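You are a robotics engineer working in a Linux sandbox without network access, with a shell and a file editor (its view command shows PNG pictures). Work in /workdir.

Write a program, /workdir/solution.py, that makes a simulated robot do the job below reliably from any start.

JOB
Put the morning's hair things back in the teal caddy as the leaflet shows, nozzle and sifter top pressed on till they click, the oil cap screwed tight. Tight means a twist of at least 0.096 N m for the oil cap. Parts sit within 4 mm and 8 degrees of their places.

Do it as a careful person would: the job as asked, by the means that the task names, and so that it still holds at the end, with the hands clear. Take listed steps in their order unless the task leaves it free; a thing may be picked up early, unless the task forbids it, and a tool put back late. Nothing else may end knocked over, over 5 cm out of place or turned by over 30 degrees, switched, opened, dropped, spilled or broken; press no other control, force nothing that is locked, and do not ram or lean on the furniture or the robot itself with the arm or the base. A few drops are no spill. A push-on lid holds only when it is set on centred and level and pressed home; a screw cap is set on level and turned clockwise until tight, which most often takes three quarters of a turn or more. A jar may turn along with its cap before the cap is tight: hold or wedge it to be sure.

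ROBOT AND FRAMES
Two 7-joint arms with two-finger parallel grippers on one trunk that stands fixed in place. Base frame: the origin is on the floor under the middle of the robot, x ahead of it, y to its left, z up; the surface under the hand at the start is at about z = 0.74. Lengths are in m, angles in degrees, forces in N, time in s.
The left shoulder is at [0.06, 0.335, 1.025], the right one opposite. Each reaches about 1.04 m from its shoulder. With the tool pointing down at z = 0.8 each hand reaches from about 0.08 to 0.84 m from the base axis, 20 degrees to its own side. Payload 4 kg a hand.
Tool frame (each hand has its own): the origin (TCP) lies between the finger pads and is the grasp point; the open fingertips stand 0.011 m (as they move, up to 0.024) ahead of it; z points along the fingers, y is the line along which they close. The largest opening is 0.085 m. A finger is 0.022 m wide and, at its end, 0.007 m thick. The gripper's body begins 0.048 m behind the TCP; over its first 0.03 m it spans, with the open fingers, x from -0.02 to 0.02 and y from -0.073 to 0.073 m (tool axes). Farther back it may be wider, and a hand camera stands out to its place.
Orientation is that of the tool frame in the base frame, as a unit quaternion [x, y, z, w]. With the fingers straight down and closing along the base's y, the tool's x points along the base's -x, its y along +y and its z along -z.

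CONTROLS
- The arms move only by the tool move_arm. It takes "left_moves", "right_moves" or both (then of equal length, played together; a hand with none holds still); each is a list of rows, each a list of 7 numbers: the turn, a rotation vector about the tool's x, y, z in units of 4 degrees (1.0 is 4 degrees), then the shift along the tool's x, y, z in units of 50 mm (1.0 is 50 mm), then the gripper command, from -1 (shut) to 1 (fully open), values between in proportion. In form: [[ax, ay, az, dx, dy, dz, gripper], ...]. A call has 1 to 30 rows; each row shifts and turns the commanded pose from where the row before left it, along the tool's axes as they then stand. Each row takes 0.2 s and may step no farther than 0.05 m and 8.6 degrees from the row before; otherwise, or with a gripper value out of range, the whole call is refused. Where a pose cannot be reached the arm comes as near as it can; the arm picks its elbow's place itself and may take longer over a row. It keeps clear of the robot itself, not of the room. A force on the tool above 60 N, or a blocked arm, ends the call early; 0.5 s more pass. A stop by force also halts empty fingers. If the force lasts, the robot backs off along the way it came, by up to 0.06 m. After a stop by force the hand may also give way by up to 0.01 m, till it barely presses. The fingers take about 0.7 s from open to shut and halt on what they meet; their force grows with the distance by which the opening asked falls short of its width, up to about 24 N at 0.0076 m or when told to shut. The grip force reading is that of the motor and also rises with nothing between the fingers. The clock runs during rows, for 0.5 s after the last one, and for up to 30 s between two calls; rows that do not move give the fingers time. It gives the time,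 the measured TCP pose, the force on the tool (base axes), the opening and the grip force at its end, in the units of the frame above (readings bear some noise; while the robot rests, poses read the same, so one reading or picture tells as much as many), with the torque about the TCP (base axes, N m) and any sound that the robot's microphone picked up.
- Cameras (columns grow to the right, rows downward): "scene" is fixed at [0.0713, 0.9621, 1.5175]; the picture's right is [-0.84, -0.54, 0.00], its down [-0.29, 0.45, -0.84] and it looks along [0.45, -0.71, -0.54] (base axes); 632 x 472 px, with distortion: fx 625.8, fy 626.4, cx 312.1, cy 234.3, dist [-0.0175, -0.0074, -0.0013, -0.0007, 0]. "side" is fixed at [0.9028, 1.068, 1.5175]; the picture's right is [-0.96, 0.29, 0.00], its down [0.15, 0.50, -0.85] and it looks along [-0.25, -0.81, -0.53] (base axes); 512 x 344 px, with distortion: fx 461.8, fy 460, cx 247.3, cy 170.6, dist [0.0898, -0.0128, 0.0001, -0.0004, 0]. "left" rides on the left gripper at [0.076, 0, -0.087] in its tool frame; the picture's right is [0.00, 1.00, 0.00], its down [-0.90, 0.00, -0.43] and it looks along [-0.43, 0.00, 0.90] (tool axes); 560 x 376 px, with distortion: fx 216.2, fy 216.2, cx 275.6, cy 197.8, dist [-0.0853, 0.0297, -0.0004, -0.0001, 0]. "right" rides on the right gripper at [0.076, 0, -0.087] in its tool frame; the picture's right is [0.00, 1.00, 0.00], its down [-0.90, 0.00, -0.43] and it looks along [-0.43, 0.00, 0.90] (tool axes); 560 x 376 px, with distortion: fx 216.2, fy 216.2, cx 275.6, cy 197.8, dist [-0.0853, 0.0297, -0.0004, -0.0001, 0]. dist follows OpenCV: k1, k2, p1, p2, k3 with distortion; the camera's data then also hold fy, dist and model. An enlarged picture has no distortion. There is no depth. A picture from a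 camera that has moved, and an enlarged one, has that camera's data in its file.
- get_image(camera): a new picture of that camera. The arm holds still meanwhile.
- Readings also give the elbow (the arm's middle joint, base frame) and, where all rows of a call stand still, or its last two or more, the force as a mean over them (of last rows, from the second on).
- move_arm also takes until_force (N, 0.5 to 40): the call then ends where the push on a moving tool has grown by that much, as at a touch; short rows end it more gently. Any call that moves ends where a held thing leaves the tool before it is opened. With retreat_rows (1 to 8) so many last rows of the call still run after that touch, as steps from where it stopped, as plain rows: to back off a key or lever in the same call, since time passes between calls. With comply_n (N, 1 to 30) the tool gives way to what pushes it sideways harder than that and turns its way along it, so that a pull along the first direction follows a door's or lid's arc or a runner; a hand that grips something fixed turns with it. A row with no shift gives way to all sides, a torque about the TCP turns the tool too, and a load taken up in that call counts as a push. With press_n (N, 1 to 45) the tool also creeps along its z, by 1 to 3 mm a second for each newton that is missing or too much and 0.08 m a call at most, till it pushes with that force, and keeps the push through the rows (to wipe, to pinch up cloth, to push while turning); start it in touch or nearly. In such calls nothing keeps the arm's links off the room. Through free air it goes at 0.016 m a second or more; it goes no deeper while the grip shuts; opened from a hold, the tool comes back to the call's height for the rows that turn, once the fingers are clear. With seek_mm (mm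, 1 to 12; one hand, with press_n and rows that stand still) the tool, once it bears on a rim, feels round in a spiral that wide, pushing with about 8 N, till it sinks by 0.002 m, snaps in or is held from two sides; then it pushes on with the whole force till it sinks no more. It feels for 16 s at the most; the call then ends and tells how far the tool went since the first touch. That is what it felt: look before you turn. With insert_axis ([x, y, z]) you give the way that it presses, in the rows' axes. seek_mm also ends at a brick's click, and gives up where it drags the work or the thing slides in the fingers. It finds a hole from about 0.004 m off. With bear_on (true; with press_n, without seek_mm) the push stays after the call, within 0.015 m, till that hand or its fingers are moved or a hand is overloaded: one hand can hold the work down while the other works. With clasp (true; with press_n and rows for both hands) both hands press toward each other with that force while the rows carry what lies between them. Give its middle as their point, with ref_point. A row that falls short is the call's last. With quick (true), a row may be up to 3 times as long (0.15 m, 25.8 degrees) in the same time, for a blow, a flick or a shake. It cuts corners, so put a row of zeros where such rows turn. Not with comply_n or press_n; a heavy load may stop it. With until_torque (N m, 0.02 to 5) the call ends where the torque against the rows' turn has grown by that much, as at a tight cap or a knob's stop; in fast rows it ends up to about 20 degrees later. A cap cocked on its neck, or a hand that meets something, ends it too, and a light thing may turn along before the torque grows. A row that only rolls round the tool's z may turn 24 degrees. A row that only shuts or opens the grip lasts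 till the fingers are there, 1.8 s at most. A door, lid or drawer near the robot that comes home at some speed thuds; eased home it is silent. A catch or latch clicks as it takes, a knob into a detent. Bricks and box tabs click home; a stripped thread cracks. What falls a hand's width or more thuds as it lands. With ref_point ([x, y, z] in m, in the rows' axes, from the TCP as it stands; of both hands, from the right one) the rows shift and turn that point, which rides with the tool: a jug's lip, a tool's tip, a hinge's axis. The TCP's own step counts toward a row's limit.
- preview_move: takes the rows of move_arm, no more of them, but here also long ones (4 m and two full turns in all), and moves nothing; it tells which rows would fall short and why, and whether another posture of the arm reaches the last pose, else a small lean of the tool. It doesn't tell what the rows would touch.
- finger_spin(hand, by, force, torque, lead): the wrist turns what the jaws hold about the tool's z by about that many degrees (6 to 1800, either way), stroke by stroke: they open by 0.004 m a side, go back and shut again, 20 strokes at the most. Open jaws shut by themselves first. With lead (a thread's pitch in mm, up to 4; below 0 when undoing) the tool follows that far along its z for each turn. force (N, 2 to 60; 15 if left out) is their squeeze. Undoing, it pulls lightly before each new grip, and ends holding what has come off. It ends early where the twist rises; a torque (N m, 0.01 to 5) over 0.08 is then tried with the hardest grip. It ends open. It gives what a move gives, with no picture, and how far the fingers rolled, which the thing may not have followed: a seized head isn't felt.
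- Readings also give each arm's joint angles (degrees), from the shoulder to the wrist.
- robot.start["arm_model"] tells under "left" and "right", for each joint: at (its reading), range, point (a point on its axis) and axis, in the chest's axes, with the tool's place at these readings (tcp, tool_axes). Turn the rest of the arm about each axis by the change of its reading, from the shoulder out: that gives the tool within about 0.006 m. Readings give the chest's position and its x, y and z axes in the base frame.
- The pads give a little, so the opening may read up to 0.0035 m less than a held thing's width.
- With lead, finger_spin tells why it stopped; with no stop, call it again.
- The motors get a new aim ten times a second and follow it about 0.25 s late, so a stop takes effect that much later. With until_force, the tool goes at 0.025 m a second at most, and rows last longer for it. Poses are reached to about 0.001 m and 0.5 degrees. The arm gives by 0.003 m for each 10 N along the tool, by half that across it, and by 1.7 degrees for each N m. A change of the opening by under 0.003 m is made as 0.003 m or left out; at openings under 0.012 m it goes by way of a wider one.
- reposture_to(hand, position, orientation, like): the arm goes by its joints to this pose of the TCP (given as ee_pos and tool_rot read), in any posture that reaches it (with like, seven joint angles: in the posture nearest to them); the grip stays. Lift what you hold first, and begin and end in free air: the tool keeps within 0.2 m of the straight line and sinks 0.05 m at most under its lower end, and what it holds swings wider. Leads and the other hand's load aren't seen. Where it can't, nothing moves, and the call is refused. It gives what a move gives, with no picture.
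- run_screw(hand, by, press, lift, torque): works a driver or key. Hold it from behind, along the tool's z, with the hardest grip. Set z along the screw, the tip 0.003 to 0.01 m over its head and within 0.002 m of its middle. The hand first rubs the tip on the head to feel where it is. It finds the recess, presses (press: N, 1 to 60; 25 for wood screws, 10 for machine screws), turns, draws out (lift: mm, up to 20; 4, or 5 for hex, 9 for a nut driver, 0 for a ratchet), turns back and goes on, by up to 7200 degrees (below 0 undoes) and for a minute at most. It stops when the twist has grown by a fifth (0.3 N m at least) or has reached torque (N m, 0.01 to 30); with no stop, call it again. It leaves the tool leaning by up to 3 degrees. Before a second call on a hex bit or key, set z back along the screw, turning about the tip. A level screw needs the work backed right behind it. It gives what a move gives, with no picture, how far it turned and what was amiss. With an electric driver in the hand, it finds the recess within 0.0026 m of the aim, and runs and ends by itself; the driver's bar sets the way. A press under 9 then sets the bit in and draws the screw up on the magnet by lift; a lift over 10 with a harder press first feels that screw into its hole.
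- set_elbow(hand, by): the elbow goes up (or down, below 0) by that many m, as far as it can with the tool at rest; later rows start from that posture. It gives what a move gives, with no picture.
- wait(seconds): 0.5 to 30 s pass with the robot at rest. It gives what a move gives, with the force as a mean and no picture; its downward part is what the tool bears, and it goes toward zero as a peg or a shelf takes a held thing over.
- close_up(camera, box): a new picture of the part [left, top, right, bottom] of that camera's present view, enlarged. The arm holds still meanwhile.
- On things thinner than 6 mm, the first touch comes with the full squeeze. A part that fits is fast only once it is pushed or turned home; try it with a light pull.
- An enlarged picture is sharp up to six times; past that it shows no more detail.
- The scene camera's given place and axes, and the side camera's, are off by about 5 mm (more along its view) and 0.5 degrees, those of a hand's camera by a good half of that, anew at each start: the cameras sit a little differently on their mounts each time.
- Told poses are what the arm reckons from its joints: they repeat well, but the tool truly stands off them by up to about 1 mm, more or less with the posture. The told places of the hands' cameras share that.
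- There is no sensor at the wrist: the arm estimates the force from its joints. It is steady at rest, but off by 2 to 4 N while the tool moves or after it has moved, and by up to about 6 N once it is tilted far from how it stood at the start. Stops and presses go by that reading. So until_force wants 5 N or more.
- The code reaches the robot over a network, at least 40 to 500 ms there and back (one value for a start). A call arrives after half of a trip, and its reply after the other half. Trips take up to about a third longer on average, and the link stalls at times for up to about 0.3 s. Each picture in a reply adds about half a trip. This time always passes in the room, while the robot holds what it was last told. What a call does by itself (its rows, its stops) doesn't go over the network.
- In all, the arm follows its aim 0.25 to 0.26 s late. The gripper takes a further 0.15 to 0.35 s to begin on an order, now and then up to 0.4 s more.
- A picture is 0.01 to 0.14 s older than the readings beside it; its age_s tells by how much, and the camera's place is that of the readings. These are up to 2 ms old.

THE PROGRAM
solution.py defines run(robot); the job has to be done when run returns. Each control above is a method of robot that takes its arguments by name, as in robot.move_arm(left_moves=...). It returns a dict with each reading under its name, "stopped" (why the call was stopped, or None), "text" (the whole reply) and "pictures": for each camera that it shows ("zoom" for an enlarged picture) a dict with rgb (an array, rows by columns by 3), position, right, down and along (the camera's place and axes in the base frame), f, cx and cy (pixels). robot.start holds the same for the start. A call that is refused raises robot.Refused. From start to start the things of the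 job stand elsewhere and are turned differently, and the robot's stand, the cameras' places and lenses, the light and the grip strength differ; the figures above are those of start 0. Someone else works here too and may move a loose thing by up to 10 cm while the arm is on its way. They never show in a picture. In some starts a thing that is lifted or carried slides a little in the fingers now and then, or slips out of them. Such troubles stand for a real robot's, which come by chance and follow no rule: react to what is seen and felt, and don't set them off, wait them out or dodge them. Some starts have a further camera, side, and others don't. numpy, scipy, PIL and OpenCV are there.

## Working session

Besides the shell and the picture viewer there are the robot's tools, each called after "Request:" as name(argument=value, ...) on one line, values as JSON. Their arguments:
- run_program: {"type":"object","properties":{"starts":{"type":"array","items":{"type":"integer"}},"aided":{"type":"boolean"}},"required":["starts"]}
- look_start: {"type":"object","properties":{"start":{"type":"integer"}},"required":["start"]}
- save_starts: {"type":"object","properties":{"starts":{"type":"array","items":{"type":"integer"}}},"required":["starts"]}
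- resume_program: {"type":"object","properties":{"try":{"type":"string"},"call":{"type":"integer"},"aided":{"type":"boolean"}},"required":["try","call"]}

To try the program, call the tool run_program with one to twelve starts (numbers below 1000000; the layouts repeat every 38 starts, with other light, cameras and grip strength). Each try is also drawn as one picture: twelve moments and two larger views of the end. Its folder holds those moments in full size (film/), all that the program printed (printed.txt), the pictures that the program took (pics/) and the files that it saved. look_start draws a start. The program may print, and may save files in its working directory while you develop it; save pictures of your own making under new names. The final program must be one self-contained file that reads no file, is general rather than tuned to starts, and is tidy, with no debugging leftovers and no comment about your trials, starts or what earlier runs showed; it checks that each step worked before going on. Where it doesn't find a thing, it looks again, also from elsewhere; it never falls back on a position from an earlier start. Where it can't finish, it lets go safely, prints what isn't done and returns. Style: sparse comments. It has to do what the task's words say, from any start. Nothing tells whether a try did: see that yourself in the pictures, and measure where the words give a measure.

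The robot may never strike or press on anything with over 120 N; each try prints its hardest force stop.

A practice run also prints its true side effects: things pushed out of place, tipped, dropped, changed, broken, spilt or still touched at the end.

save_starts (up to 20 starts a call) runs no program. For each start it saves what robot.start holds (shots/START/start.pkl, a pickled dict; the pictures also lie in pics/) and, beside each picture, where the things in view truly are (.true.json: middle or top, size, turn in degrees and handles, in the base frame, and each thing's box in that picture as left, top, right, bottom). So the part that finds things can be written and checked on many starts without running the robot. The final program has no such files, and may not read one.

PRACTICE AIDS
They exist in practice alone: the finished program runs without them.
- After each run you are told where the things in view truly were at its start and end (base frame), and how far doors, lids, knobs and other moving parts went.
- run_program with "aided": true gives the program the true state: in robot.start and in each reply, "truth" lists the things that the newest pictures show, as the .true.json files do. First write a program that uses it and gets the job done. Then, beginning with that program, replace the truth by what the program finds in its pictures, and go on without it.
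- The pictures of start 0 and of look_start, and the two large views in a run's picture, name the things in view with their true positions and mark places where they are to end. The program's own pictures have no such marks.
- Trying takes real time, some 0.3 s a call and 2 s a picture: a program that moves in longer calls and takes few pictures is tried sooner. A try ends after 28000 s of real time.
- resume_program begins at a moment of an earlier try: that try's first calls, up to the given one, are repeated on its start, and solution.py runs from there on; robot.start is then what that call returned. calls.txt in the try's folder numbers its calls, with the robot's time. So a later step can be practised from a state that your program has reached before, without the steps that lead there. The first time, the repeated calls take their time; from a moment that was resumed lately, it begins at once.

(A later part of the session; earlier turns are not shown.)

```bash
cd /workdir; cat src/c_arm.py src/d_things.py
```

```text
# ---------------------------------------------------------------- arms

def fingertip(opening):
    """How far the fingertips stand ahead of the TCP."""
    return 24 - 57.15 + np.sqrt(57.15 ** 2 - (opening / 2 - 6) ** 2)


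def hand_spheres(opening):
    """Rows of x, y, z and radius in the tool frame."""
    half, tip = opening / 2, fingertip(opening)
    side = [(x, half + 3.5, tip - back, 3.5) for x in (-7.5, 0, 7.5) for back in (3.5, 11, 18.5, 26, 33.5)]
    side += [(x, half + y, tip, 0) for x in (-11, 11) for y in (0, 7)]
    side += [(x, half + 7, tip - back, 6.5) for x in (-4.5, 4.5) for back in (21, 32)]
    side += [(x, y, z, 11) for x in (-9, 9) for y, z in (
        (half + 6, tip - 47), (half + 22, tip - 47), (half / 2 + 38, tip / 2 - 56), (half / 2 + 14, tip / 2 - 54),
        (56, -70), (52, -88), (20, -60))]
    side += [(60, 22, -148, 30)]
    body = [(0, 0, z, r) for z, r in ((-90, 42), (-135, 46), (-180, 48), (-225, 48), (-270, 48))]
    body += [(-41, 0, -93, 19), (-41, 0, -110, 19), (82, 0, -97, 22), (55, 0, -104, 16)]
    return np.vstack([side, np.multiply(side, [1, -1, 1, 1]), body])


class Arm:
    def __init__(self, robot, name):
        self.robot, self.name = robot, name
        start, model = robot.start, robot.start['arm_model'][name]
        chest = from_axes(start['chest axes'], start['chest position'])
        self.zero = np.array(model['at'])
        self.pivots = apply(chest, 1000 * np.array(model['point']))
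        self.axes = np.array(model['axis']) @ chest[:3, :3].T
        self.axes /= norm(self.axes, axis=1, keepdims=True)
        self.cross = np.cross(np.eye(3), self.axes[:, None])
        self.tool = chest @ from_axes(model['tool_axes'], model['tcp'])
        self.shoulder, self.wrist = self.pivots[1], apply(inv(self.tool), self.pivots)[5]
        self.side = np.sign(self.shoulder[Y])
        self.home = np.array([330, 340 * self.side, 1150])
        self.heard = ''
        self.read(start)
        self.aim, self.asked, self.held = self.pose, 85, None

    def read(self, reply):
        name = self.name
        turn = Rotation.from_quat(reply[name + '_tool_rot']).as_rotvec(degrees=True)
        self.pose = pose(turn, 1000 * np.array(reply[name + '_ee_pos']))
        self.joints = np.array(reply[name + '_joint angles'])
        self.opening, self.squeeze = 1000 * reply[name + '_opening'], reply[name + '_gripper_force']
        self.force, self.torque = np.array(reply[name + '_force']), np.array(reply[name + '_wrist_torque'])
        self.stopped, self.fell_short = reply.get('stopped'), 'out of reach' in reply.get('text', '')
        self.heard += str(reply.get('heard', ''))

    @property
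    def away(self):
        return norm(self.pose[:3, 3] - self.home)

    @property
    def clicked(self):
        return 'snap' in self.heard or 'click' in self.heard

    def forward(self, joints):
        """The tool's pose, a point on each joint's axis, and the axes."""
        turn = np.radians(joints - self.zero)[..., None, None]
        links = np.zeros(turn.shape[:-2] + (4, 4))
        links[..., :3, :3] = R = np.eye(3) + np.sin(turn) * self.cross + (1 - np.cos(turn)) * (self.cross @ self.cross)
        links[..., :3, 3], links[..., 3, 3] = self.pivots - (R @ self.pivots[..., None])[..., 0], 1
        for k in range(1, 7):
            links[..., k, :, :] = links[..., k - 1, :, :] @ links[..., k, :, :]
        R = links[..., :3, :3]
        return (links[..., 6, :, :] @ self.tool, (R @ self.pivots[..., None])[..., 0] + links[..., :3, 3],
                (R @ self.axes[..., None])[..., 0])

    def newton(self, joints, goals, free, columns):
        """One step of the free joints toward the goals, and the error before it."""
        tools, pivots, axes = self.forward(joints)
        offset = (goals - tools)[..., :3, 3] / 300
        twist = np.cross(tools[..., :3, columns], goals[..., :3, columns], axis=-2).sum(-1) / min(len(columns), 2)
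        moves = np.cross(axes, tools[..., None, :3, 3] - pivots) / 300
        if len(columns) == 1:
            axes = axes - axes @ tools[..., :3, Z, None] * tools[..., None, :3, Z]
        slope = np.concatenate([moves, axes], -1) * np.array(free)[:, None]
        error = np.concatenate([offset, twist], -1)
        step = slope @ np.linalg.solve(slope.swapaxes(-1, -2) @ slope + 1e-4 * np.eye(6), error[..., None])
        step = np.degrees(step[..., 0])
        return joints + step / np.maximum(1, np.abs(step).max(-1, keepdims=True) / 20), norm(error, axis=-1)

    def natural(self, goals):
        """Joint angles with the elbow on top; NaN where there are none."""
        reach = apply(goals, [self.wrist])[..., 0, :] - self.shoulder
        joints = np.tile([0., 40, 0, 70, 0, 70, 0], reach.shape[:-1] + (1,))
        joints[..., 0] = np.degrees(np.arctan2(reach[..., Y], reach[..., X])) * self.axes[0, Z]
        for _ in range(14):
            joints, error = self.newton(joints, goals, (1, 1, 0, 1, 1, 1, 0), [Z])
        tools, _, axes = self.forward(joints)
        now, then = tools[..., :3, X], goals[..., :3, X]
        joints[..., 6] = np.degrees(np.arctan2(np.sum(np.cross(now, then) * axes[..., 6, :], -1), np.sum(now * then, -1)))
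        found = (error < 2e-3) & (np.sum(tools[..., :3, Z] * goals[..., :3, Z], -1) > 0)
        return np.where(found[..., None], joints, np.nan)

    def follow(self, tools):
        """The joint angles that the arm is expected to take along a path."""
        joints, path = self.joints, []
        for tool in tools:
            for _ in range(3):
                joints = self.newton(joints, tool, (1,) * 7, [X, Y, Z])[0]
            path.append(joints)

    @staticmethod
    def strain(joints):
        """A cost that grows near the joints' limits and near a straight elbow or wrist."""
        limits = np.array([[-130, -60, -140, 9, -140, 14, -163], [130, 110, 140, 139, 140, 112, 163]])
        easy = np.array([[-100, -40, -110, 52, -100, 34, -123], [100, 90, 110, 119, 100, 92, 123]])
        excess = ((joints[..., None, :] - easy) / (limits - easy)).max(-2).clip(0)
        return np.where((excess < 1).all(-1), np.sum((3 * excess) ** 2, -1), np.inf)

    def spheres(self, joints=None, opening=None, tools=None, load=True):
        """Centres and radii that cover the arm, the hand and what it holds."""
        modelled, pivots, _ = self.forward(self.joints if joints is None else joints)
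        if tools is None:
            tools = self.pose if joints is None else modelled
        hand = hand_spheres(self.opening if opening is None else opening)
        if self.held and load:
            skin = apply(self.held.local, self.held.skin)
            hand = np.vstack([hand, np.c_[skin, np.zeros(len(skin))]])
        share = np.linspace(0, 1, 7)[:, None]
        links = [pivots[..., [a], :] * (1 - share) + pivots[..., [b], :] * share for a, b in ((1, 3), (3, 5))]
        return np.concatenate([apply(tools, hand[:, :3]), *links], -2), np.r_[hand[:, 3], np.full(14, 55)]

    def send(self, steps, **options):
        command = self.asked / 42.5 - 1
        rows = [[*map(float, turn_of(step) / 4), *map(float, step[:3, 3] / 50), float(command)] for step in steps]
        self.read(self.robot.move_arm(**{self.name + '_moves': rows}, **options))

    def move(self, tools, stride=45, **options):
        """Pass through the poses. The robot keeps its own commanded pose, which aim keeps track of."""
        path = [self.aim]
        for tool in tools:
            distance, angle = apart(path[-1], tool)
            count = 1 + int(max(distance / stride, angle / 8.4))
            path += list(blend(path[-1], tool, np.arange(1, count + 1) / count))
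        steps = inv(path[:-1]) @ path[1:]
        for k in range(0, len(steps), 30):
            self.send(steps[k:k + 30], **options)
            if self.stopped or self.fell_short:
                break
        astray = self.stopped or self.fell_short or np.dot((1, 2), apart(path[-1], self.pose)) > 15
        self.aim = self.pose if astray else blend(path[-1], self.pose, 0.4)
        self.check_hold()

    def go(self, tool, within=2.0, stride=25):
        """Move straight to a pose through free air."""
        for _ in range(3):
            distance, angle = apart(self.pose, tool)
            if distance < within and angle < within / 2.5 + 0.2:
                return
            self.move([tool], stride)
            missing = (tool - self.pose)[:3, 3]
            if self.stopped or norm(missing) > 3 and self.force @ missing < -5 * norm(missing):
                break
        distance, angle = apart(self.pose, tool)
        if distance > 3 or angle > 2:
            raise Trouble(f'the {self.name} hand did not get where it was sent')

    def feel(self, tool, force=8, stride=10):
        """Move straight toward a pose until something is touched; returns how far short it ended."""
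        self.move([tool], stride, until_force=force)
        return apart(self.pose, tool)[0]

    def press(self, force, seek=0):
        """Press straight down, feeling round for the way in if there is a width to seek."""
        options = {'seek_mm': int(seek)} if seek else {}
        self.send([np.eye(4)] * 10, press_n=force, insert_axis=[*map(float, -self.pose[Z, :3])], **options)
        self.aim = self.pose

    def grip(self, opening):
        self.asked = np.clip(opening, 0, 85)
        self.send([np.eye(4)])

    def rest(self):
        self.read(self.robot.wait(seconds=0.5))

    def raise_elbow(self):
        self.read(self.robot.set_elbow(hand=self.name, by=0.15))

    def untwist(self):
        """Rise into free air and take up the natural posture."""
        self.move([along(Z, max(0, 1000 - self.aim[Z, 3])) @ self.aim], 25)
        turn, like = Rotation.from_matrix(self.pose[:3, :3]).as_quat(), np.nan_to_num(self.natural(self.pose))
        self.read(self.robot.reposture_to(hand=self.name, position=(self.pose[:3, 3] / 1000).tolist(),
                                          orientation=turn.tolist(), like=like.tolist()))
        self.aim = self.pose
        self.check_hold()

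    def let_go(self):
        thing, self.held = self.held, None
        thing.ride_on(None)

    def check_hold(self):
        if self.held and (self.opening < self.width - 4.5 or 'left the' in str(self.stopped)):
            thing = self.held
            thing.lost = thing.fallen = True
            self.let_go()
            raise Trouble(f'the {thing.name} slipped out of the fingers')


# ---------------------------------------------------------------- the things

class Grips:
    """Tool poses in a thing's frame: turned about its axis by spin, and by pitch about the closing line.

    The axis passes between the pads at the given height, inset from the fingertips.
    """

    def __init__(self, width, back, spin, pitch, height, inset, cost):
        self.width, self.back, self.spin, self.pitch, self.cost = width, back, spin, pitch, cost
        self.poses = along(Z, height) @ about(Z, spin) @ about(Y, 180 + pitch) @ along(Z, inset - fingertip(width))


class Item(Thing):
    """A thing that goes in the caddy.

    seat: where its foot ends on its parent; depth: how far it overlaps the parent there, and snug: how
    much of that is a close fit; symmetry: the least turn that leaves it as the leaflet shows. top and
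    side: the grip's width, the least height of the pads (top) or their height (side), and the spins that suit.
    """

    def __init__(self, name, parts, colour, parent, seat, depth, top, side, symmetry=15, joint=None, printed=False,
                 swivels=False, snug=None, **more):
        super().__init__(name, parts, colour, **more)
        self.parent, self.offset, self.depth, self.symmetry = parent, pose(at=seat), depth, symmetry
        self.printed, self.facing_known, self.swivels = printed, not printed, swivels
        self.joint, self.snug, self.placed, self.fast, self.misses = joint, snug or depth, False, False, 0
        width, low, spins = top
        inset = min(15, (self.height - low) / 2 - 3)
        spin, pitch = grid(spins, np.arange(-32, 33, 8))
        rise = inset * np.cos(np.radians(pitch)) + 11 * np.abs(np.sin(np.radians(pitch)))
        back, cost = self.height - low + 25, (pitch / 9) ** 2
        self.top = Grips(width, back, spin, pitch, low + rise, inset, cost)
        self.under = Grips(width, 50, spin, 180 + pitch, min(low + 6, 16) - rise, inset, cost)
        width, height, spins = side
        spin, way, lean, inset = grid(spins, (-90, 90), (-20, -10, 0, 10, 20), (14, 9, 6, 3.5, 1.5))
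        self.side = Grips(width, 65, spin, way + lean, height, inset, (lean / 9) ** 2 + 12 / inset)
        self.skin = np.vstack([apply(centre, [(x, y, z) for z in np.linspace(-c, c, int(c / 7) + 2) for x, y in (
            (a, 0), (0, b), (-a, 0), (0, -b), *[(i * (a - 0.3 * r), j * (b - 0.3 * r)) for i in (-1, 1) for j in (-1, 1)])])
            for centre, (a, b, c), r in (part.box for part in self.parts)])

    @property
    def seat(self):
        return self.parent.pose @ self.offset

    def grips_at(self, T):
        return self.top if T[Z, Z] > 0.7 else self.under if T[Z, Z] < -0.7 else self.side


def catalogue():
    """The caddy, the wooden rest, and the items in the leaflet's order."""
    any_way, square = np.arange(0, 360, 15), np.arange(0, 360, 90)
    caddy = Thing('caddy', [block([(120, 70, 2), (120, 70, 13.5)], corner=2), well(-82, -30, 42, 20.5, 20.5),
                            well(0, -34, 34, 26.8), well(82, -30, 42, 21.8), well(-45, 42, 69, 8.8),
                            well(45, 42, 59, 11.8, 3.8, wall=5)], (140, 178, 0.12), step=180, levels=[0])
    rest = Thing('wooden rest', [block([(50, 90, 0), (50, 90, 6)])], ((26, 42, 0.2), (208, 245, 0.2)), step=180, levels=[0])
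    bottle = Item('oil bottle', [pebble(19.8, 86, 3), lathe([(10.1, 86), (10.1, 108), (6.1, 108), (5, 70)])],
                  (8, 32, 0.45), caddy, (-82, -30, 14), 28, (40, 56, square), (40, 24, square), 180, printed=True,
                  rests=(STAND, LIE), step=90)
    nozzle = Item('nozzle', [lathe([(5, 0), (6.2, 1.5), (6.2, 7), (10.2, 7), (10.2, 10), (6, 10), (6, 21), (1.9, 29)])],
                  (90, 138, 0.22), bottle, (0, 0, 101), 7, (12.5, 12, any_way), (20.4, -0.5, any_way),
                  joint='click', rests=(STAND, (110, 0)))
    cap = Item('oil cap', [lathe([(11.3, 40), (11.3, 0), (14.7, 0), (14.7, 42.5), (13.2, 44)])], (35, 58, 0.45),
               bottle, (0, 0, 96), 34, (29, 20, any_way), (29, 5, any_way), joint='screw', snug=15,
               rests=(STAND, LIE, UPSIDE_DOWN))
    shaker = Item('powder shaker', [lathe([(21, 1), (21, 106), (17, 106), (17, 117), (13.4, 117), (13.4, 95)])],
                  None, caddy, (82, -30, 14), 28, (42, 74, any_way), (42, 40, any_way), 360, printed=True,
                  swivels=True, rests=(STAND, LIE, UPSIDE_DOWN))
    sifter = Item('sifter top', [lathe([(17, 17), (17, 1), (18, 0), (21, 0), (21, 18), (19, 20)])], (322, 355, 0.22),
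                  shaker, (0, 0, 106), 11, (42, 2.5, any_way), (42, 0, any_way), joint='click', rests=(STAND, LIE, UPSIDE_DOWN))
    jar = Item('hair band jar', [lathe([(26.9, 45.5), (26.9, 56.3), (25.6, 58)])], (177, 198, 0.35),
               caddy, (0, -34, 14), 20, (54, 40, any_way), (51, 20, any_way),
               vague=[lathe([(25.7, 0), (25.7, 45.5)])], rests=(STAND, LIE, UPSIDE_DOWN))
    brush = Item('hairbrush', [lathe([(6.2, 0), (8.1, 1.7), (8.1, 97.7)]), oval([(23.2, 39.8, 0), (23.2, 39.8, 7.7)], 129.5)],
                 (8, 30, 0.45), caddy, (-45, 42, 14), 55, (46, 115, (90, 270)), (16, 66, any_way), 360,
                 swivels=True, vague=[oval([(20, 34, -17), (19, 34, 0)], 130)], rests=(LIE, (85, 180), (83, 90), (83, 270)), step=360)
    comb = Item('comb', [block([(8, 3, 0), (11, 3, 3), (11, 3, 78)]), block([(6, 3, 78), (6, 3, 175)], x=-5)],
                (208, 245, 0.25), caddy, (45, 42, 14), 45, (6, 140, (0, 180)), (22, 62, (90, 270)), 360,
                vague=[block([(14, 2, 79), (14, 2, 174)], x=15)], opaque=True, rests=(LIE, (90, 180)), step=360,
                levels=(0, 16))
    # At these grips the comb hides its own foot from the hand's camera.
    comb.top.cost = comb.top.cost + 8 * (comb.top.pitch > np.where(comb.top.spin, -8, 16))
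    return caddy, rest, [bottle, nozzle, cap, shaker, sifter, jar, brush, comb]
```

```bash
cd /workdir; cat src/e_plan.py
```

```text
# ---------------------------------------------------------------- planning

class Planner:
    """Knows what stands where, and chooses grips, viewpoints and paths that keep clear of it."""

    def __init__(self, arms):
        self.arms, self.shunned = arms, []
        self.caddy, self.board, self.items = catalogue()
        self.surveyed, self.extent = False, np.array([[400, 0, 0], [600, 0, 0]])
        self.fences = self.stand_ins(740, -370, 2000) + [(pose(at=(700, 0, TABLE)), np.array([450, 900, 135]), 0)]

    def stand_ins(self, back, right, left):
        """Boxes for what surrounds the things: the leaning leaflet, the wall and the rollers."""
        leaflet = pose((0, 20, 0), (back, 0, TABLE)) @ pose(at=(100, 0, 140))
        wall = min(right - 100, -470, self.arms[1].pose[Y, 3] - 110)
        return [(leaflet, np.array([100, 1500, 145]), 0),
                (pose(at=(500, wall - 100, 1000)), np.array([1000, 100, 1000]), 0),
                (pose(at=(700, left + 300, TABLE)), np.array([250, 300, 64]), 0)]

    def fence_in(self, *things):
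        """Take the table to be free as far out as these things stand."""
        points = np.vstack([self.extent, *(apply(thing.pose, thing.points) for thing in things)])
        self.surveyed, self.extent = True, np.array([points.min(0), points.max(0)])
        self.fences = self.stand_ins(points[:, X].max() + 10, points[:, Y].min(), points[:, Y].max() + 55)

    def other(self, arm):
        return self.arms[arm is self.arms[0]]

    def ground(self, points):
        if self.board.local is None:
            return TABLE
        flat = np.concatenate([points[..., :2], np.full_like(points[..., 2:], TABLE)], -1)
        return TABLE + 6 * (box_distance(flat, self.board.boxes()[0]) < 6)

    def room(self, arm, centres, radii, skip=()):
        """Each sphere's distance from the things and the other arm, and its height over the table."""
        boxes = self.fences + [box for thing in (self.caddy, *self.items) if thing.local is not None
                               and thing is not arm.held and thing not in skip for box in thing.boxes()]
        gap = np.min([box_distance(centres, box) for box in boxes], 0)
        if self.other(arm) not in skip:
            others, sizes = self.other(arm).spheres(load=False)
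            squares = np.sum(centres ** 2, -1)[..., None] + np.sum(others ** 2, -1) - 2 * centres @ others.T
            gap = np.minimum(gap, np.min(np.sqrt(np.abs(squares)) - sizes * 1.3, -1))
        return gap - radii, centres[..., Z] - radii - self.ground(centres)

    def rate(self, arm, tools, opening=None, skip=(), load=True, cost=0):
        """Add the cost of each tool pose: infinite where it is out of reach or touches something."""
        cost = cost + np.zeros(len(tools))
        for failed in (tool for hand, tool in self.shunned if hand is arm):
            cost += 60 * np.exp(-np.dot((1 / 100, 1 / 20), apart(failed, tools)))
        open_ = np.flatnonzero(np.isfinite(cost))
        if len(open_):
            joints = arm.natural(tools[open_])
            cost[open_] += arm.strain(joints)
            joints, open_ = joints[np.isfinite(cost[open_])], open_[np.isfinite(cost[open_])]
        if len(open_):
            gap, height = (values.min(-1) for values in
                           self.room(arm, *arm.spheres(joints, opening, tools[open_], load), skip))
            cost[open_] += np.where((gap > 2) & (height > 0.4), (np.maximum(0, 25 - gap) / 7) ** 2, np.inf)
        return cost

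    def rate_grips(self, arm, thing, tools, grips, lift, cost):
        """The cost of gripping at these poses, of backing off from them and of lifting straight up."""
        skip = thing, self.other(arm), *(item for item in self.items if item.base is thing or item is thing.parent)
        return np.max([self.rate(arm, poses, grips.width + 2 * PLAY, skip, False, cost) for poses in (
            tools, tools @ along(Z, -grips.back), along(Z, lift) @ tools)], 0)

    def rate_pick(self, arm, thing, T):
        grips = thing.grips_at(T)
        tools = T @ grips.poses
        steep = np.where(tools[:, Z, Z] < -0.78, grips.cost + (tools[:, Z, Y] / 0.1) ** 2, np.inf)
        cost = self.rate_grips(arm, thing, tools, grips, self.lift(thing, T), steep)
        looking = self.rate(arm, tools @ along(Z, -grips.back), 70, [thing, self.other(arm)], False, cost)
        return np.where(np.isfinite(looking), cost, np.inf)

    def lift(self, thing, T):
        return 25 + thing.depth * (norm(T[:3, 3] - thing.seat[:3, 3]) < thing.depth + 10)

    def rate_place(self, arm, thing):
        """For each top grip, the cost of the best way to bring the thing to its seat."""
        grips = thing.top
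        cost = self.rate_grips(arm, thing, thing.seat @ grips.poses, grips, thing.depth + HOVER, grips.cost)
        alike = (grips.pitch[:, None] == grips.pitch) & ((grips.spin[:, None] - grips.spin) % thing.symmetry == 0)
        return np.where(alike, cost, np.inf).min(1)

    def choose_pick(self, thing, T, places=None):
        """The hand and grip that get the thing home most easily: at once, by a handover, or by setting it down."""
        places = places or {arm: self.rate_place(arm, thing) for arm in self.arms}
        grips, options = thing.grips_at(T), []
        for arm in self.arms:
            onward = places[arm] if grips is thing.top else places[self.other(arm)].min()
            cost = self.rate_pick(arm, thing, T) + np.minimum(onward if thing.facing_known else np.inf, DETOUR)
            cost += np.abs(np.nan_to_num(arm.natural(T @ grips.poses)[:, 6]) - arm.joints[6]) / 150
            options.append((cost.min() - arm.side * T[Y, 3] / 150, arm, cost.argmin()))
        cost, arm, k = min(options, key=lambda option: option[0])
        return cost, arm, grips, grips.poses[k]

    def choose_seat(self, arm, thing):
        """The turn on its seat with which the held thing is best brought home, or None."""
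        spins = np.arange(0, 360, thing.symmetry)
        tools = thing.seat @ about(Z, spins) @ inv(thing.local)
        cost = self.rate_grips(arm, thing, tools, thing.top, thing.depth + HOVER, 0)
        cost += np.abs(np.nan_to_num(arm.natural(tools)[:, 6]) - arm.joints[6]) / 100
        return spins[cost.argmin()] if np.isfinite(cost.min()) else None

    def choose_stand(self, arm, thing, rest, fall):
        """Where and how turned to set the held thing down, so that it is easy to go on from there."""
        x, y = grid(np.arange(400, 640, 30), np.arange(-300, 360, 30))
        spots = pose(at=np.c_[x, y, np.zeros(len(x))])
        spots = spots[np.argsort(np.hypot(x - 470, y - np.clip(self.caddy.pose[Y, 3], -50, 100)))]
        places, options = {hand: self.rate_place(hand, thing) for hand in self.arms}, []
        for spin in np.arange(0, 360, 30):
            poses = spots @ about(Z, spin) @ rest
            skin = apply(poses, thing.skin)
            free = self.room(arm, skin, 0, [self.other(arm)])[0].min(1) > 30
            free &= box_distance(skin, self.board.boxes()[0]).min(1) > 20
            poses = poses[free & (skin[..., X].min(1) > 335)][:20]
            tools = along(Z, fall) @ poses @ inv(thing.local)
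            cost = self.rate_grips(arm, thing, tools, arm.grips, 25, np.arange(len(poses)) / 4)
            if np.isfinite(cost).any():
                T = poses[cost.argmin()]
                options.append((cost.min() + min(self.choose_pick(thing, T, places)[0], 3 * DETOUR), T))
        if not options:
            raise Trouble(f'there is no room to set the {thing.name} down')
        return min(options, key=lambda option: option[0])[1]

    def choose_push(self, thing):
        """The hand, and its poses before and after, for pushing a thing along the table to where it can be gripped."""
        heading, length, off, roll, lean = grid(range(0, 360, 15), (30, 70), (-8, 0, 8), range(0, 360, 90), (-20, 0, 20))
        skin, low = apply(thing.pose, thing.skin), apply(thing.pose, thing.points)[:, Z].min()
        lanes = pose(at=(*thing.centre[:2], max(low, TABLE))) @ about(Z, heading) @ along(Y, off)
        pushes = [lanes @ along(X, share * length) @ inv(lanes) for share in (0, 0.1, 0.3, 0.6, 1)]
        moved = apply(np.array(pushes), skin)
        gaps = np.minimum(self.room(self.arms[0], moved, 0, [thing, self.arms[1]])[0],
                          box_distance(moved, self.board.boxes()[0])).min(-1)
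        free = (gaps > np.minimum(gaps[0], 5) - 1.5).all(0) & (moved[-1, ..., X].min(1) > 335)
        cost = np.where(free, length / 20 + np.abs(off) / 2 + np.abs(lean) / 5 - np.minimum(gaps[-1], 40) / 4, np.inf)
        ahead, aside, _ = apply(inv(lanes), skin).T
        starts = (lanes @ along(X, np.min(ahead * (np.abs(aside) < 14), 0) - 16) @ along(Z, 1.5 + np.abs(lean) / 5)
                  @ about(Z, roll) @ about(Y, 180 + lean) @ along(Z, -fingertip(0)))
        costs = np.array([np.max([self.rate(arm, push @ starts, 0, [thing, self.other(arm)], cost=cost)
                                  for push in (along(Z, 100), *pushes[::2])], 0) for arm in self.arms])
        for k in np.argsort(costs.min(0))[:60]:
            if np.isfinite(costs[:, k].min()) and any(
                    np.isfinite(self.rate_pick(arm, thing, pushes[-1][k] @ thing.pose)).any() for arm in self.arms):
                return self.arms[costs[:, k].argmin()], starts[k], pushes[-1][k] @ starts[k]
        raise Trouble(f'neither hand can get at the {thing.name}')

    def choose_handover(self, giver, thing):
        """The giver's pose and the taker's grip for passing the thing from a side grip to a top grip, or None."""
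        taker, grips = self.other(giver), thing.top
        hand, holding = hand_spheres(grips.width + 2 * PLAY), hand_spheres(giver.opening)
        gaps = norm(apply(thing.local @ grips.poses, hand[:, :3])[:, :, None] - holding[:, :3], axis=-1)
        gaps = (gaps - hand[:, 3, None] - holding[:, 3]).min((1, 2))
        onward = self.rate_place(taker, thing) + np.where(gaps > 1, (np.maximum(0, 12 - gaps) / 3) ** 2, np.inf)
        tilt, heading, roll, x, y, z = grid((30, 50, 70, 90), (50, 90, 130), range(0, 360, 20),
                                            (450, 530), (-90, 0, 90), (860, 920, 1000))
        tools = pose(at=np.c_[x, y, z]) @ about(Z, -giver.side * heading) @ about(Y, 180 - tilt) @ about(Z, roll)
        # A low place well over the table is best, in case the thing slips.
        nearest = apply(tools @ thing.local, thing.skin)[..., X].min(1)
        own = self.rate(giver, tools, skip=[taker], cost=(z - 860) / 30 + np.maximum(0, 460 - nearest) / 30)
        own = self.rate(giver, tools @ along(Z, -120), 85, [taker], False, own)
        options = []
        for k in np.argsort(onward)[:6]:
            takes = tools @ thing.local @ grips.poses[k]
            cost = own + onward[k]
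            for back in (0, grips.back):
                cost = self.rate(taker, takes @ along(Z, -back), 85, [thing, giver], False, cost)
            options.append((cost.min(), tools[cost.argmin()], grips.poses[k]))
        cost, tool, grip = min(options, key=lambda option: option[0])
        return (tool, grip) if np.isfinite(cost) else None

    def choose_view(self, arm, point, distance, liking):
        """A tool pose from which the camera sees the point. liking: a cost from the rays and the joint angles."""
        spin, pitch, ahead, aside, farther = grid(np.arange(0, 360, 20), (-25, 0, 25), (2, 16), (-30, 0, 30), (1, 1.3, 1.7))
        tools = about(Z, spin) @ about(Y, 180 + pitch)
        rays = np.c_[-np.tan(np.radians(ahead)), np.tan(np.radians(aside)), np.ones(len(spin))]
        rays = (tools[:, :3, :3] @ rays[..., None])[..., 0] / norm(rays, axis=1, keepdims=True)
        tools[:, :3, 3] = point - distance * farther[:, None] * rays - tools[:, :3, :3] @ arm.lens[:3, 3]
        joints = np.nan_to_num(arm.natural(tools))
        cost = liking(rays, joints) + 8 * (farther - 1) + np.abs(joints - arm.joints).max(1) / 100
        cost = self.rate(arm, tools, cost=cost + 10 * (tools[:, X, 3] < 300))
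        return cost.min(), tools[cost.argmin()]

    def choose_arc(self, thing):
        """The hand, its first grip and the angle for the longest easy clockwise stroke about the thing's axis."""
        grips, options = thing.top, []
        for arm in self.arms:
            tools = thing.seat @ grips.poses
            cost, rolls = self.rate_grips(arm, thing, tools, grips, 0, grips.cost), arm.natural(tools)[:, 6]
            for pitch in np.unique(grips.pitch):
                ring = np.flatnonzero(grips.pitch == pitch)[::-1]
                for first, length in zip(*grid(range(len(ring)), range(4, 15))):
                    arc = np.take(ring, range(first, first + length), mode='wrap')
                    if np.abs(np.diff(rolls[arc])).max() < 60:
                        options.append((cost[arc].max() + 100 / length, arm, arc))
        cost, arm, arc = min(options, key=lambda option: option[0], default=(np.inf, None, None))
        if np.isinf(cost):
            raise Trouble(f'neither hand can turn the {thing.name}')
        return arm, grips.poses[arc[0]], 15 * (len(arc) - 1)

    def route(self, arm, goal, opening):
        """Joint angles, row by row, for a way up, across and down to the goal."""
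        def raised(tool, height, reach):
            tool = along(Z, max(0, height - tool[Z, 3])) @ tool
            wrist = apply(tool, [arm.wrist])[0] - arm.shoulder
            beyond = 1 - np.sqrt(max(reach ** 2 - wrist[Z] ** 2, 200 ** 2)) / norm(wrist[:2])
            return pose(at=-max(0, beyond) * wrist * [1, 1, 0]) @ tool

        distance, angle = apart(arm.aim, goal)
        near = distance < 130 and angle < 30
        level = min(max(arm.aim[Z, 3], goal[Z, 3]), 960) if near or arm.held else 905
        best = -np.inf, None
        for rise, reach in [(-400, 800)] * int(near or arm.held is not None) + [(r, 722) for r in (0, 30, 60, 100, 150)] + [
                (r, reach) for reach in (650, 560) for r in (0, 50, 100, 160, 220)]:
            stops = arm.natural(np.array([arm.aim, raised(arm.aim, level + rise, reach),
                                          raised(goal, level + rise, reach), goal]))
            stops[0] = np.where(np.isnan(stops[0]), arm.joints, stops[0])
            if np.isnan(stops).any():
                continue
            for k, like in (0, arm.joints), (1, stops[0]), (2, stops[3]):
                stops[k, 6] = like[6] + wrap(stops[k, 6] - like[6])
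            joints = self.sampled(arm, stops, 20, 5)
            tools = arm.forward(joints)[0]
            gap = np.minimum(*self.room(arm, *arm.spheres(joints, max(arm.opening, opening))))
            gone = np.r_[0, np.cumsum(np.dot((1, 2), apart(tools[:-1], tools[1:])))][:, None]
            needed = np.minimum(np.minimum(gap[0] + gone / 4, gap[-1] + (gone[-1] - gone) / 4), 25) - 3
            margin = min(np.min(gap - needed), -10 if np.isinf(arm.strain(stops[1:3])).any() else np.inf)
            if margin > best[0]:
                best = margin, stops
            if best[0] > 0:
                break
        if best[0] < -14:
            raise Trouble(f'there is no clear way for the {arm.name} hand')
        return self.sampled(arm, best[1], 30 if arm.held else 42, 7.6)

    @staticmethod
    def sampled(arm, stops, stride, turn):
        """Evenly spaced postures from stop to stop."""
        path = [stops[:1]]
        for a, b in zip(stops, stops[1:]):
            shares = np.linspace(0, 1, 13)
            tools = arm.forward(a + np.outer(shares, b - a))[0]
            distance, angle = apart(tools[:-1], tools[1:])
            gone = np.r_[0, np.cumsum(np.maximum(distance / stride, angle / turn))]
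            marks = np.linspace(0, gone[-1], int(gone[-1] + 0.95) + 1)[1:]
            path.append(a + np.outer(np.interp(marks, gone, shares), b - a))
        return np.vstack(path)
```

```bash
cd /workdir; sed -n 1,400p src/f_job.py
```

```text
# ---------------------------------------------------------------- the job

class Job(Planner):
    def __init__(self, robot):
        super().__init__([Arm(robot, 'left'), Arm(robot, 'right')])
        self.robot = robot
        pictures = robot.start['pictures']
        self.fixed = [name for name in pictures if name not in ('left', 'right')]
        self.first = {name: View(picture, Camera(0.5 if name in self.fixed else 0.15), self.spheres())
                      for name, picture in pictures.items()}
        for arm in self.arms:
            arm.lens = inv(arm.pose) @ self.first[arm.name].told
        self.views = list(self.first.values())

    def spheres(self):
        centres, radii = zip(*(arm.spheres(load=False) for arm in self.arms))
        return np.vstack(centres), np.hstack(radii)

    def around(self, thing):
        return [(other, other.pose) for other in (self.caddy, *self.items)
                if other is not thing and other.local is not None]

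    # Moving about

    def travel(self, arm, goal, opening=None):
        """Go to a pose through free air, with the other arm out of the way."""
        self.park(self.other(arm))
        self.drive(arm, goal, opening)

    def park(self, arm):
        if arm.away > 20:
            joints = arm.natural(pose((0, 180, 0), arm.home))
            joints[6] = np.clip(arm.joints[6], -120, 120)
            self.drive(arm, arm.forward(joints)[0])

    def drive(self, arm, goal, opening=None):
        opening = arm.asked if opening is None else min(opening, 85)
        try:
            for _ in range(3):
                planned, arm.asked = self.route(arm, goal, opening), opening
                if self.play(arm, planned[1:]):
                    break
                arm.raise_elbow()
            arm.go(goal, 2.5)
        except Trouble:
            self.shunned.append((arm, goal))
            raise
        if abs(arm.opening - opening) > 3 and not arm.held:
            arm.grip(opening)

    def play(self, arm, planned):
        """Follow a route, lifting the elbow where it would stray; returns whether all of it was in reach."""
        least = 0
        while len(planned):
            tools, pivots, _ = arm.forward(planned)
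            joints = arm.follow(tools)
            links = self.room(arm, *arm.spheres(joints))[0][:, -14:].min(1)
            drift = norm(arm.forward(joints)[1][:, 3] - pivots[:, 3], axis=1)
            fine = (drift < 70) | ((drift < 125) & (links > 25) & np.isfinite(arm.strain(joints)))
            count = len(tools) if fine.all() else max(fine.argmin(), least)
            if least and links[:count].min() < min(0, links[0] - 5):
                arm.untwist()
                return False
            if count:
                arm.move(tools[:count])
                if arm.stopped:
                    raise Trouble(f'the {arm.name} arm was stopped on its way')
                if arm.fell_short:
                    return False
            planned, least = planned[count:], 5
            if len(planned):
                arm.raise_elbow()
        return True

    # Looking

    def look(self, name, points=None):
        """A picture from a camera, enlarged to the given points if there are any."""
        first, arm = self.first[name], next((arm for arm in self.arms if arm.name == name), None)
        if points is None:
            picture = self.robot.get_image(camera=name)['pictures'][name]
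        else:
            lens = copy(first)
            lens.told = arm.pose @ arm.lens if arm else first.told
            pixels = np.clip(lens.project(points), 0, lens.size)
            half = lens.size * np.clip(np.max(np.ptp(pixels, axis=0) / lens.size) * 0.55, 0.11, 0.5)
            centre = np.clip((pixels.min(0) + pixels.max(0)) / 2, half, lens.size - half)
            box = [int(value) for value in (*centre - half, *centre + half)]
            picture = self.robot.close_up(camera=name, box=box)['pictures']['zoom']
        if arm:
            arm.pose = from_axes([picture[key] for key in ('right', 'down', 'along')], picture['position']) @ inv(arm.lens)
        return View(picture, first.camera, self.spheres())

    def look_at(self, name, thing, margin=12):
        points = apply(thing.pose, thing.skin if thing in self.items else thing.points)
        return self.look(name, np.vstack([points + way * margin for way in (*np.eye(3), *-np.eye(3))]))

    def look_from(self, point, distance, liking=lambda rays, joints: 0, arms=None):
        """Bring a hand's camera to bear on a point; returns that hand."""
        options = [(*self.choose_view(arm, point, distance, liking), arm) for arm in arms or self.arms if not arm.held]
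        cost, tool, arm = min(options, key=lambda option: option[0] - option[2].side * point[Y] / 100)
        if np.isinf(cost):
            raise Trouble('no camera can be brought to bear')
        self.travel(arm, tool, 85)
        return arm

    def sweep(self, point):
        """Enlarged pictures of the table around a point."""
        arm = self.look_from(point, 380)
        return [self.look(arm.name), self.look(arm.name, point + 170 * np.vstack([np.eye(3)[:2], -np.eye(3)[:2]]))]

    def search(self, thing, views, near=None):
        """Find a thing in these pictures, or else in new ones from all over the table."""
        spots = [np.array([x, y, TABLE]) for x in (450, 720) for y in (-400, -130, 130, 400)]
        near = self.caddy.centre if near is None and thing is not self.caddy else near
        if near is not None:
            spots = [np.r_[near[:2], TABLE]] + sorted(spots, key=lambda point: norm(point - near))
        for point in spots + [None]:
            score, T = spot(views, thing, self.possible(thing))
            if score > (0.3 if point is not None else 0.2):
                self.found(thing, T)
                return views
            if point is not None:
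                thing.lost, views = True, views + self.sweep(point)
        raise Trouble(f'the {thing.name} was not found')

    def found(self, thing, T):
        if thing is self.caddy and thing.local is not None and T[:3, X] @ thing.pose[:3, X] < 0:
            T = T @ about(Z, 180)
        thing.base, thing.local, thing.lost = None, T, False
        if thing in self.items:
            thing.facing_known = not thing.printed

    def possible(self, thing):
        def allowed(T):
            centre = (T @ thing.middle)[:3, 3]
            taken = any(norm(centre - other.centre) < 18 for other, _ in self.around(thing) if not other.lost)
            if self.board.local is not None and thing in self.items:
                beyond = min(box_distance(np.r_[centre[:2], TABLE + 3], under.boxes()[0])
                             for under in (self.board, self.caddy))
                raised = apply(T, thing.points)[:, Z].min() > TABLE + 3
                taken |= beyond > 8 if raised else beyond < -2 and thing.colour is not None
            return on_table(T) and not taken and (centre[X] < self.extent[1, X] + 110 or not self.surveyed)
        return allowed

    def calibrate(self):
        """Find the caddy and look at it from several sides, to learn how each camera sits on its mount."""
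        caddy = self.caddy
        self.views = self.search(caddy, self.views)
        close = []
        for arm in sorted(self.arms, key=lambda arm: arm.side * caddy.pose[Y, 3]):
            for k, roll in enumerate(np.sign(arm.joints[6]) * np.array([125, 45, -45, -125])):
                self.look_from(caddy.centre, 330, lambda rays, joints: ((joints[:, 6] - roll) / 25) ** 2 + sum(
                    3 * np.exp(-angle_between(rays, caddy.centre - view.eye) / 20)
                    for view in close if view.camera is self.first[arm.name].camera), [arm])
                self.views.append(self.look(arm.name))
                close.append(self.look_at(arm.name, caddy, 8))
        for arm in self.arms:
            self.park(arm)
        close += [self.look_at(name, caddy, 40) for name in self.fixed]
        self.measure_mounts(close)

    def measure_mounts(self, views):
        """Fit the caddy to each picture, then its pose and the cameras' mounts to all of these fits."""
        caddy, spread = self.caddy, (5, 5, 2, 0.4, 0.4, 2)

        def fitted(view, T):
            trials = [(climb([view], caddy, T)[1], spread, 0), (T, spread, 0), (T, (9, 9, 0.3, 0.1, 0.1, 0.7), 0)]
            T = best_fit([view], caddy, trials)
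            T = best_fit([view], caddy, [(T, spread, 0), (T, (2, 2, 4, 0.7, 0.7, 0.7), 0)])
            return edge_match([view], caddy, T), T

        starts = climb(self.views, caddy, caddy.pose)[1] @ about(Z, [0, 180])
        start = max(starts, key=lambda T: sum(fitted(view, T)[0] for view in views[:8:2]))
        matches, poses = zip(*(fitted(view, start) for view in views))
        corners = np.transpose(grid((-120, 0, 120), (-70, 70), (14, 50)))
        seen = [(view, view.project(apply(T, corners))) for view, T, match in zip(views, poses, matches)
                if match > 0.65 * np.median(matches)]

        def misses(x):
            caddy.pose = start @ pose((0, 0, x[2]), (x[0], x[1], 0))
            for first, error in zip(self.first.values(), x[3:].reshape(-1, 6)):
                first.camera.mount = pose(0.35 * error[:3], 3.5 * error[3:])
            return np.r_[x[3:], np.ravel([(view.project(apply(caddy.pose, corners)) - pixels)
                                          / view.scale(caddy.centre) for view, pixels in seen])]

        misses(least_squares(misses, np.zeros(3 + 6 * len(self.first)), loss='soft_l1').x)

    def survey(self):
        for y in (-230, 280):
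            self.views += self.sweep(np.array([620, y, TABLE]))
        for thing in self.board, *self.items:
            self.views = self.search(thing, self.views)
        self.fence_in(self.caddy, self.board, *self.items)

    def notice(self, views):
        """Catch up with loose things that are no longer where they were."""
        for thing in self.caddy, *self.items:
            if thing.base is None and sum(evidence(view, thing, thing.pose)[1] for view in views) > 0.4:
                old, allowed = support(views, thing, thing.pose), self.possible(thing)
                if old < 0.25:
                    score, T = spot(views, thing, lambda T: allowed(T) and norm(T[:3, 3] - thing.pose[:3, 3]) < 140)
                    if score > max(0.33, old + 0.2) and norm((T @ thing.middle)[:3, 3] - thing.centre) > 20:
                        self.found(thing, T)

    def find_again(self, thing):
        near = thing.centre
        views = self.sweep(np.r_[near[:2], TABLE]) + [self.look(name) for name in self.fixed]
        if thing is self.caddy:
            self.search(thing, views, near)
            self.measure_caddy()
            return
        if norm((near - thing.seat[:3, 3])[:2]) < 30:
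            thing.pose = pose(at=thing.seat[:3, 3]) @ upright(thing.pose * [1, 1, 1, 0])
            if self.height_in_seat(thing, [self.look_at(name, thing, 20) for name in self.watchers()], 0.5) is not None:
                self.settle(thing)
                return
        self.search(thing, views, near)

    def watchers(self):
        """The fixed cameras, and that of the hand that has last been sent out."""
        return [max(self.arms, key=lambda arm: arm.away).name, *self.fixed]

    def measure(self, thing, views):
        """Fit the thing to close pictures, trying the other ways in which it may rest there unless it fits well."""
        others = self.around(thing)

        def fitted(T):
            turn = 12 if thing.step else 3 * (thing.grips_at(T) is thing.side) + 0.01
            trials = [(T, (3, 3, 0.4, 0.15, 0.15, turn), 0), (T, (3, 3, 3, 3, 3, turn), 0.1)]
            T = best_fit(views, thing, trials, pose(at=(T @ thing.middle)[:3, 3]), others)
            return min(edge_match([view], thing, T, others) for view in views), T

        colour, T = climb(views, thing, thing.pose)
        match, T = fitted(T)
        place = pose(at=(*thing.centre[:2], apply(thing.pose, thing.points)[:, Z].min() - TABLE))
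        rivals = []
        if thing.step == 360:
            heading = np.degrees(np.arctan2(-T[X, Z], T[Y, Z]))
            rivals += [place @ about(Z, heading + way) @ rests[0] for rests in thing.rests for way in (0, 180)]
        if match < 0.7 and colour < 0.8:
            rivals += [place @ rest for rests in thing.rests[:2] for rest in rests[::4]]
        for score, rival in sorted((climb(views, thing, rival) for rival in rivals), key=lambda pair: -pair[0])[:3]:
            better, rival = fitted(rival) if score > colour - 0.1 else (0, None)
            if better > match + 0.08:
                alike = rival @ about(Z, np.arange(0, 360, thing.step or 5))
                angles = apart(T, alike)[1]
                match, T = better, alike[angles.argmin()]
                thing.facing_known &= angles.min() < 15 or not thing.printed
        flipped = self.other_end(thing, T, views)
        if flipped is not None:
            match, T = fitted(flipped)
        colour = support(views, thing, T)
        if colour < 0.2 or match < (0.25 if colour > 0.55 else 0.4):
            thing.lost = True
            raise Trouble(f'the {thing.name} is not where it was thought to be')
        thing.pose = along(Z, max(0, TABLE - apply(T, thing.points)[:, Z].min())) @ T

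    def other_end(self, thing, T, views):
        """The pose of a round thing that has fallen, if it is shown to be the other way round than T; else None."""
        if not thing.fallen or thing.step or len(thing.rests) < 3:
            return None
        others, pivot = self.around(thing), thing.parts[0].box[0]
        flipped = fit(views, thing, T @ pivot @ about(X, 180) @ inv(pivot), (2, 2, 2, 1, 1, 0.01), others=others)

        def score(T):
            if thing.plain < len(thing.parts):
                # The jar's glass hardly shows, but what is in it does.
                axis = apply(T, np.outer(range(6, 36), (0, 0, 1)))
                return min(np.mean([view.at(view.smooth, view.project(axis)).std(0) for view in views]), 0.3) + 0.5
            # An open end has more edges, so it is harder to match.
            facing = np.cos(np.radians(angle_between(T[:3, Z], thing.centre - views[-1].eye)))
            return edge_match(views, thing, T, others) + 0.03 * facing * bool(thing.joint)

        above = apply(flipped, thing.points)[:, Z].min() > TABLE - 6
        return flipped if above and score(flipped) > max(score(T), 0.6) else None

    def read_label(self, bottle, views):
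        """Turn the bottle's frame so that its labels are on its front and back."""
        x, z = np.meshgrid(np.arange(-12, 12.5), np.arange(37, 71))
        votes = 0
        for view, quarter in product(views, range(4)):
            T = bottle.pose @ about(Z, 90 * quarter)
            points = apply(T, np.c_[x.ravel(), np.full(x.size, -20.2), z.ravel()])
            facing = np.cos(np.radians(angle_between(-T[:3, Y], view.eye - points.mean(0))))
            seen = view.visible(points, self.around(bottle))
            if facing > 0.25 and seen.mean() > 0.6 and view.scale(bottle.centre) > 1.5:
                green = view.at(view.smooth, view.project(points))[:, 1].reshape(x.shape)
                detail = np.abs(green - cv2.GaussianBlur(green, (0, 0), 3)).ravel()[seen].mean()
                votes += (-1) ** quarter * facing * np.clip(np.log(detail / 0.035), -1, 1)
        bottle.pose = bottle.pose @ about(Z, 90 * (votes < 0))
        bottle.facing_known = abs(votes) > 0.2

    def read_print(self, shaker, views):
        """Turn the shaker's frame so that its flower is at the front, or else its least seen side."""
        angles = np.arange(0, 360, 2)
        spin, z = grid(angles, np.arange(57, 77.5))
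        outward = np.c_[np.sin(np.radians(spin)), -np.cos(np.radians(spin)), np.zeros(len(z))]
        points = apply(shaker.pose, 21 * outward + np.outer(z, (0, 0, 1)))
        ink, weight = np.zeros((2, len(z)))
        for view in views:
            facing = np.cos(np.radians(angle_between(outward @ shaker.pose[:3, :3].T, view.eye - points)))
            seen = (facing > 0.2) & view.visible(points, self.around(shaker))
            red, green, _ = (view.at(view.rgb, view.project(points)) / view.camera.white + 10).T
            share = seen * (facing - 0.2) * min(view.scale(shaker.centre), 2) ** 2
            ink, weight = ink + share * np.clip((red / green - 1.12) / 0.12, 0, 1), weight + share
        ink, weight = (values.reshape(len(angles), -1).mean(1) for values in (ink / (weight + 0.005), weight))
        peak = angles[gaussian_filter1d(ink, 6, mode='wrap').argmax()]
        offsets = wrap(angles - peak)
        near = np.abs(offsets) < 29
        found = ink[near].mean() > 0.2
        shaker.facing_known = found and weight[near].min() > 0.25
        turn = (peak + np.average(offsets[near], weights=ink[near]) if found
                else angles[gaussian_filter1d(weight, 15, mode='wrap').argmin()])
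        shaker.pose = shaker.pose @ about(Z, turn)

    def find_front(self, thing):
        """Look at a printed thing from the side until its print has been read."""
        read, views = self.read_label if thing.step else self.read_print, []
        if not thing.placed:
            read(thing, [self.look_at(name, thing, 20) for name in self.fixed])
        for _ in range(4):
            fronts = -(thing.pose @ about(Z, np.arange(0, 360, thing.step or 360)))[:, :3, Y]
            arm = self.look_from(thing.centre, 210, lambda rays, joints: (
                25 * np.maximum((rays @ fronts.T).min(1) + 0.6, 0)
                + sum(6 * np.exp(-angle_between(rays, thing.centre - view.eye) / 20) for view in views)))
            before = thing.centre
            if not thing.placed:
                self.notice([self.look(arm.name), self.look('scene')])
            views = views * int(norm(thing.centre - before) < 5) + [self.look_at(arm.name, thing, 20)]
            if thing.placed:
                thing.pose = fit(views[-1:], thing, thing.pose, (1, 1, 0.5, 0.2, 0.2, 1), others=self.around(thing))
            else:
                self.measure(thing, views[-2:])
            read(thing, views)
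            if thing.facing_known:
                return

    def measure_turn(self, thing):
        """Find how a thing is turned in its seat by looking down along it."""
        top = (thing.pose @ along(Z, thing.height))[:3, 3]
        arm = self.look_from(top, 170, lambda rays, joints: angle_between(rays, [0, 0, -1]) / 3)
        views = [self.look_at(name, thing) for name in (arm.name, *self.fixed)]
        thing.pose = fit(views, thing, thing.pose, (0.7, 0.7, 0.5, 0.7, 0.7, 6), thing.pose, self.around(thing))

    def views_of_held(self, arm, view=None):
        names = self.fixed + [self.other(arm).name] * int(self.other(arm).away > 60)
        return [view or self.look_at(arm.name, arm.held)] + [self.look_at(name, arm.held, 35) for name in names]

    def measure_held(self, arm, views):
        """Fit the held thing between the pads; returns how far it has slid, which the pictures must show clearly."""
        thing, others, before = arm.held, self.around(arm.held), arm.held.pose
        down = arm.pose[:3, Y] * arm.pose[Z, Y] - [0, 0, 1]
        sunk = max(pose(at=np.outer(range(0, 32, 2), down)) @ before,
                   key=lambda T: edge_match(views, thing, T, others, slack=1))
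        trials = [(T, (s, 0.4, s, 0.4, s, 0.6), handicap)
                  for T, s, handicap in ((before, 1, 0), (before, 4, 0.05), (sunk, 2, 0.1))]
        thing.pose = best_fit(views, thing, trials, arm.pose, others)
        return norm((thing.pose @ inv(before) @ arm.pose - arm.pose)[:3, 3])

    def measure_caddy(self):
        """Follow the caddy if it has been pushed a little; returns the pictures."""
        caddy = self.caddy
        views = [self.look_at(name, caddy, 110) for name in self.watchers()]
        trials = [(caddy.pose, (s, s, 0.3, 0.01, 0.01, s / 2), handicap) for s, handicap in ((2, 0), (7, 0.03))]
        caddy.pose = best_fit(views, caddy, trials, others=self.around(caddy))
        return views

    def measure_seat(self, thing, views):
        """Fit the caddy to the first of these close pictures, the others to the caddy, and the parent to all."""
        caddy, parent = self.caddy, thing.parent
        caddy.pose = fit(views[:1], caddy, caddy.pose, (2, 2, 0.6, 0.05, 0.05, 0.3), thing.seat, self.around(caddy))
        if edge_match(views[:1], caddy, caddy.pose, self.around(caddy)) < 0.3:
            caddy.lost = True
            raise Trouble('the caddy is not where it was')
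        for view in views[1:]:
            align(view, caddy, thing.seat[:3, 3], self.around(caddy))
        if parent is not caddy:
            T = upright(parent.pose)
            parent.pose = fit(views, parent, T, (0.6, 0.6, 0.2, 0.15, 0.15, 1), T, self.around(parent))

    # Handling

    def inspect(self, thing):
        """Look closely from above and from the hand's place before the grip; returns the hand and its grip."""
        views = []
        for _ in range(5):
            if not views and not thing.facing_known:
                self.find_front(thing)
            cost, arm, grips, grip = self.choose_pick(thing, thing.pose)
            if np.isinf(cost):
                self.make_room(thing)
                raise Trouble(f'the {thing.name} could not be gripped where it was')
            hover, opening = thing.pose @ grip @ along(Z, -grips.back), grips.width + 2 * PLAY
            if not views:
                shifts = np.array([(-65, 0, -30), (-45, 55, -30), (-45, -55, -30), (0, 75, -20), (0, -75, -20),
                                   (-65, 0, -70), (0, 75, -70), (0, -75, -70), (60, 0, -20), (0, 0, -60), (0, 0, 0)])
                tools = hover @ pose(at=shifts)
```

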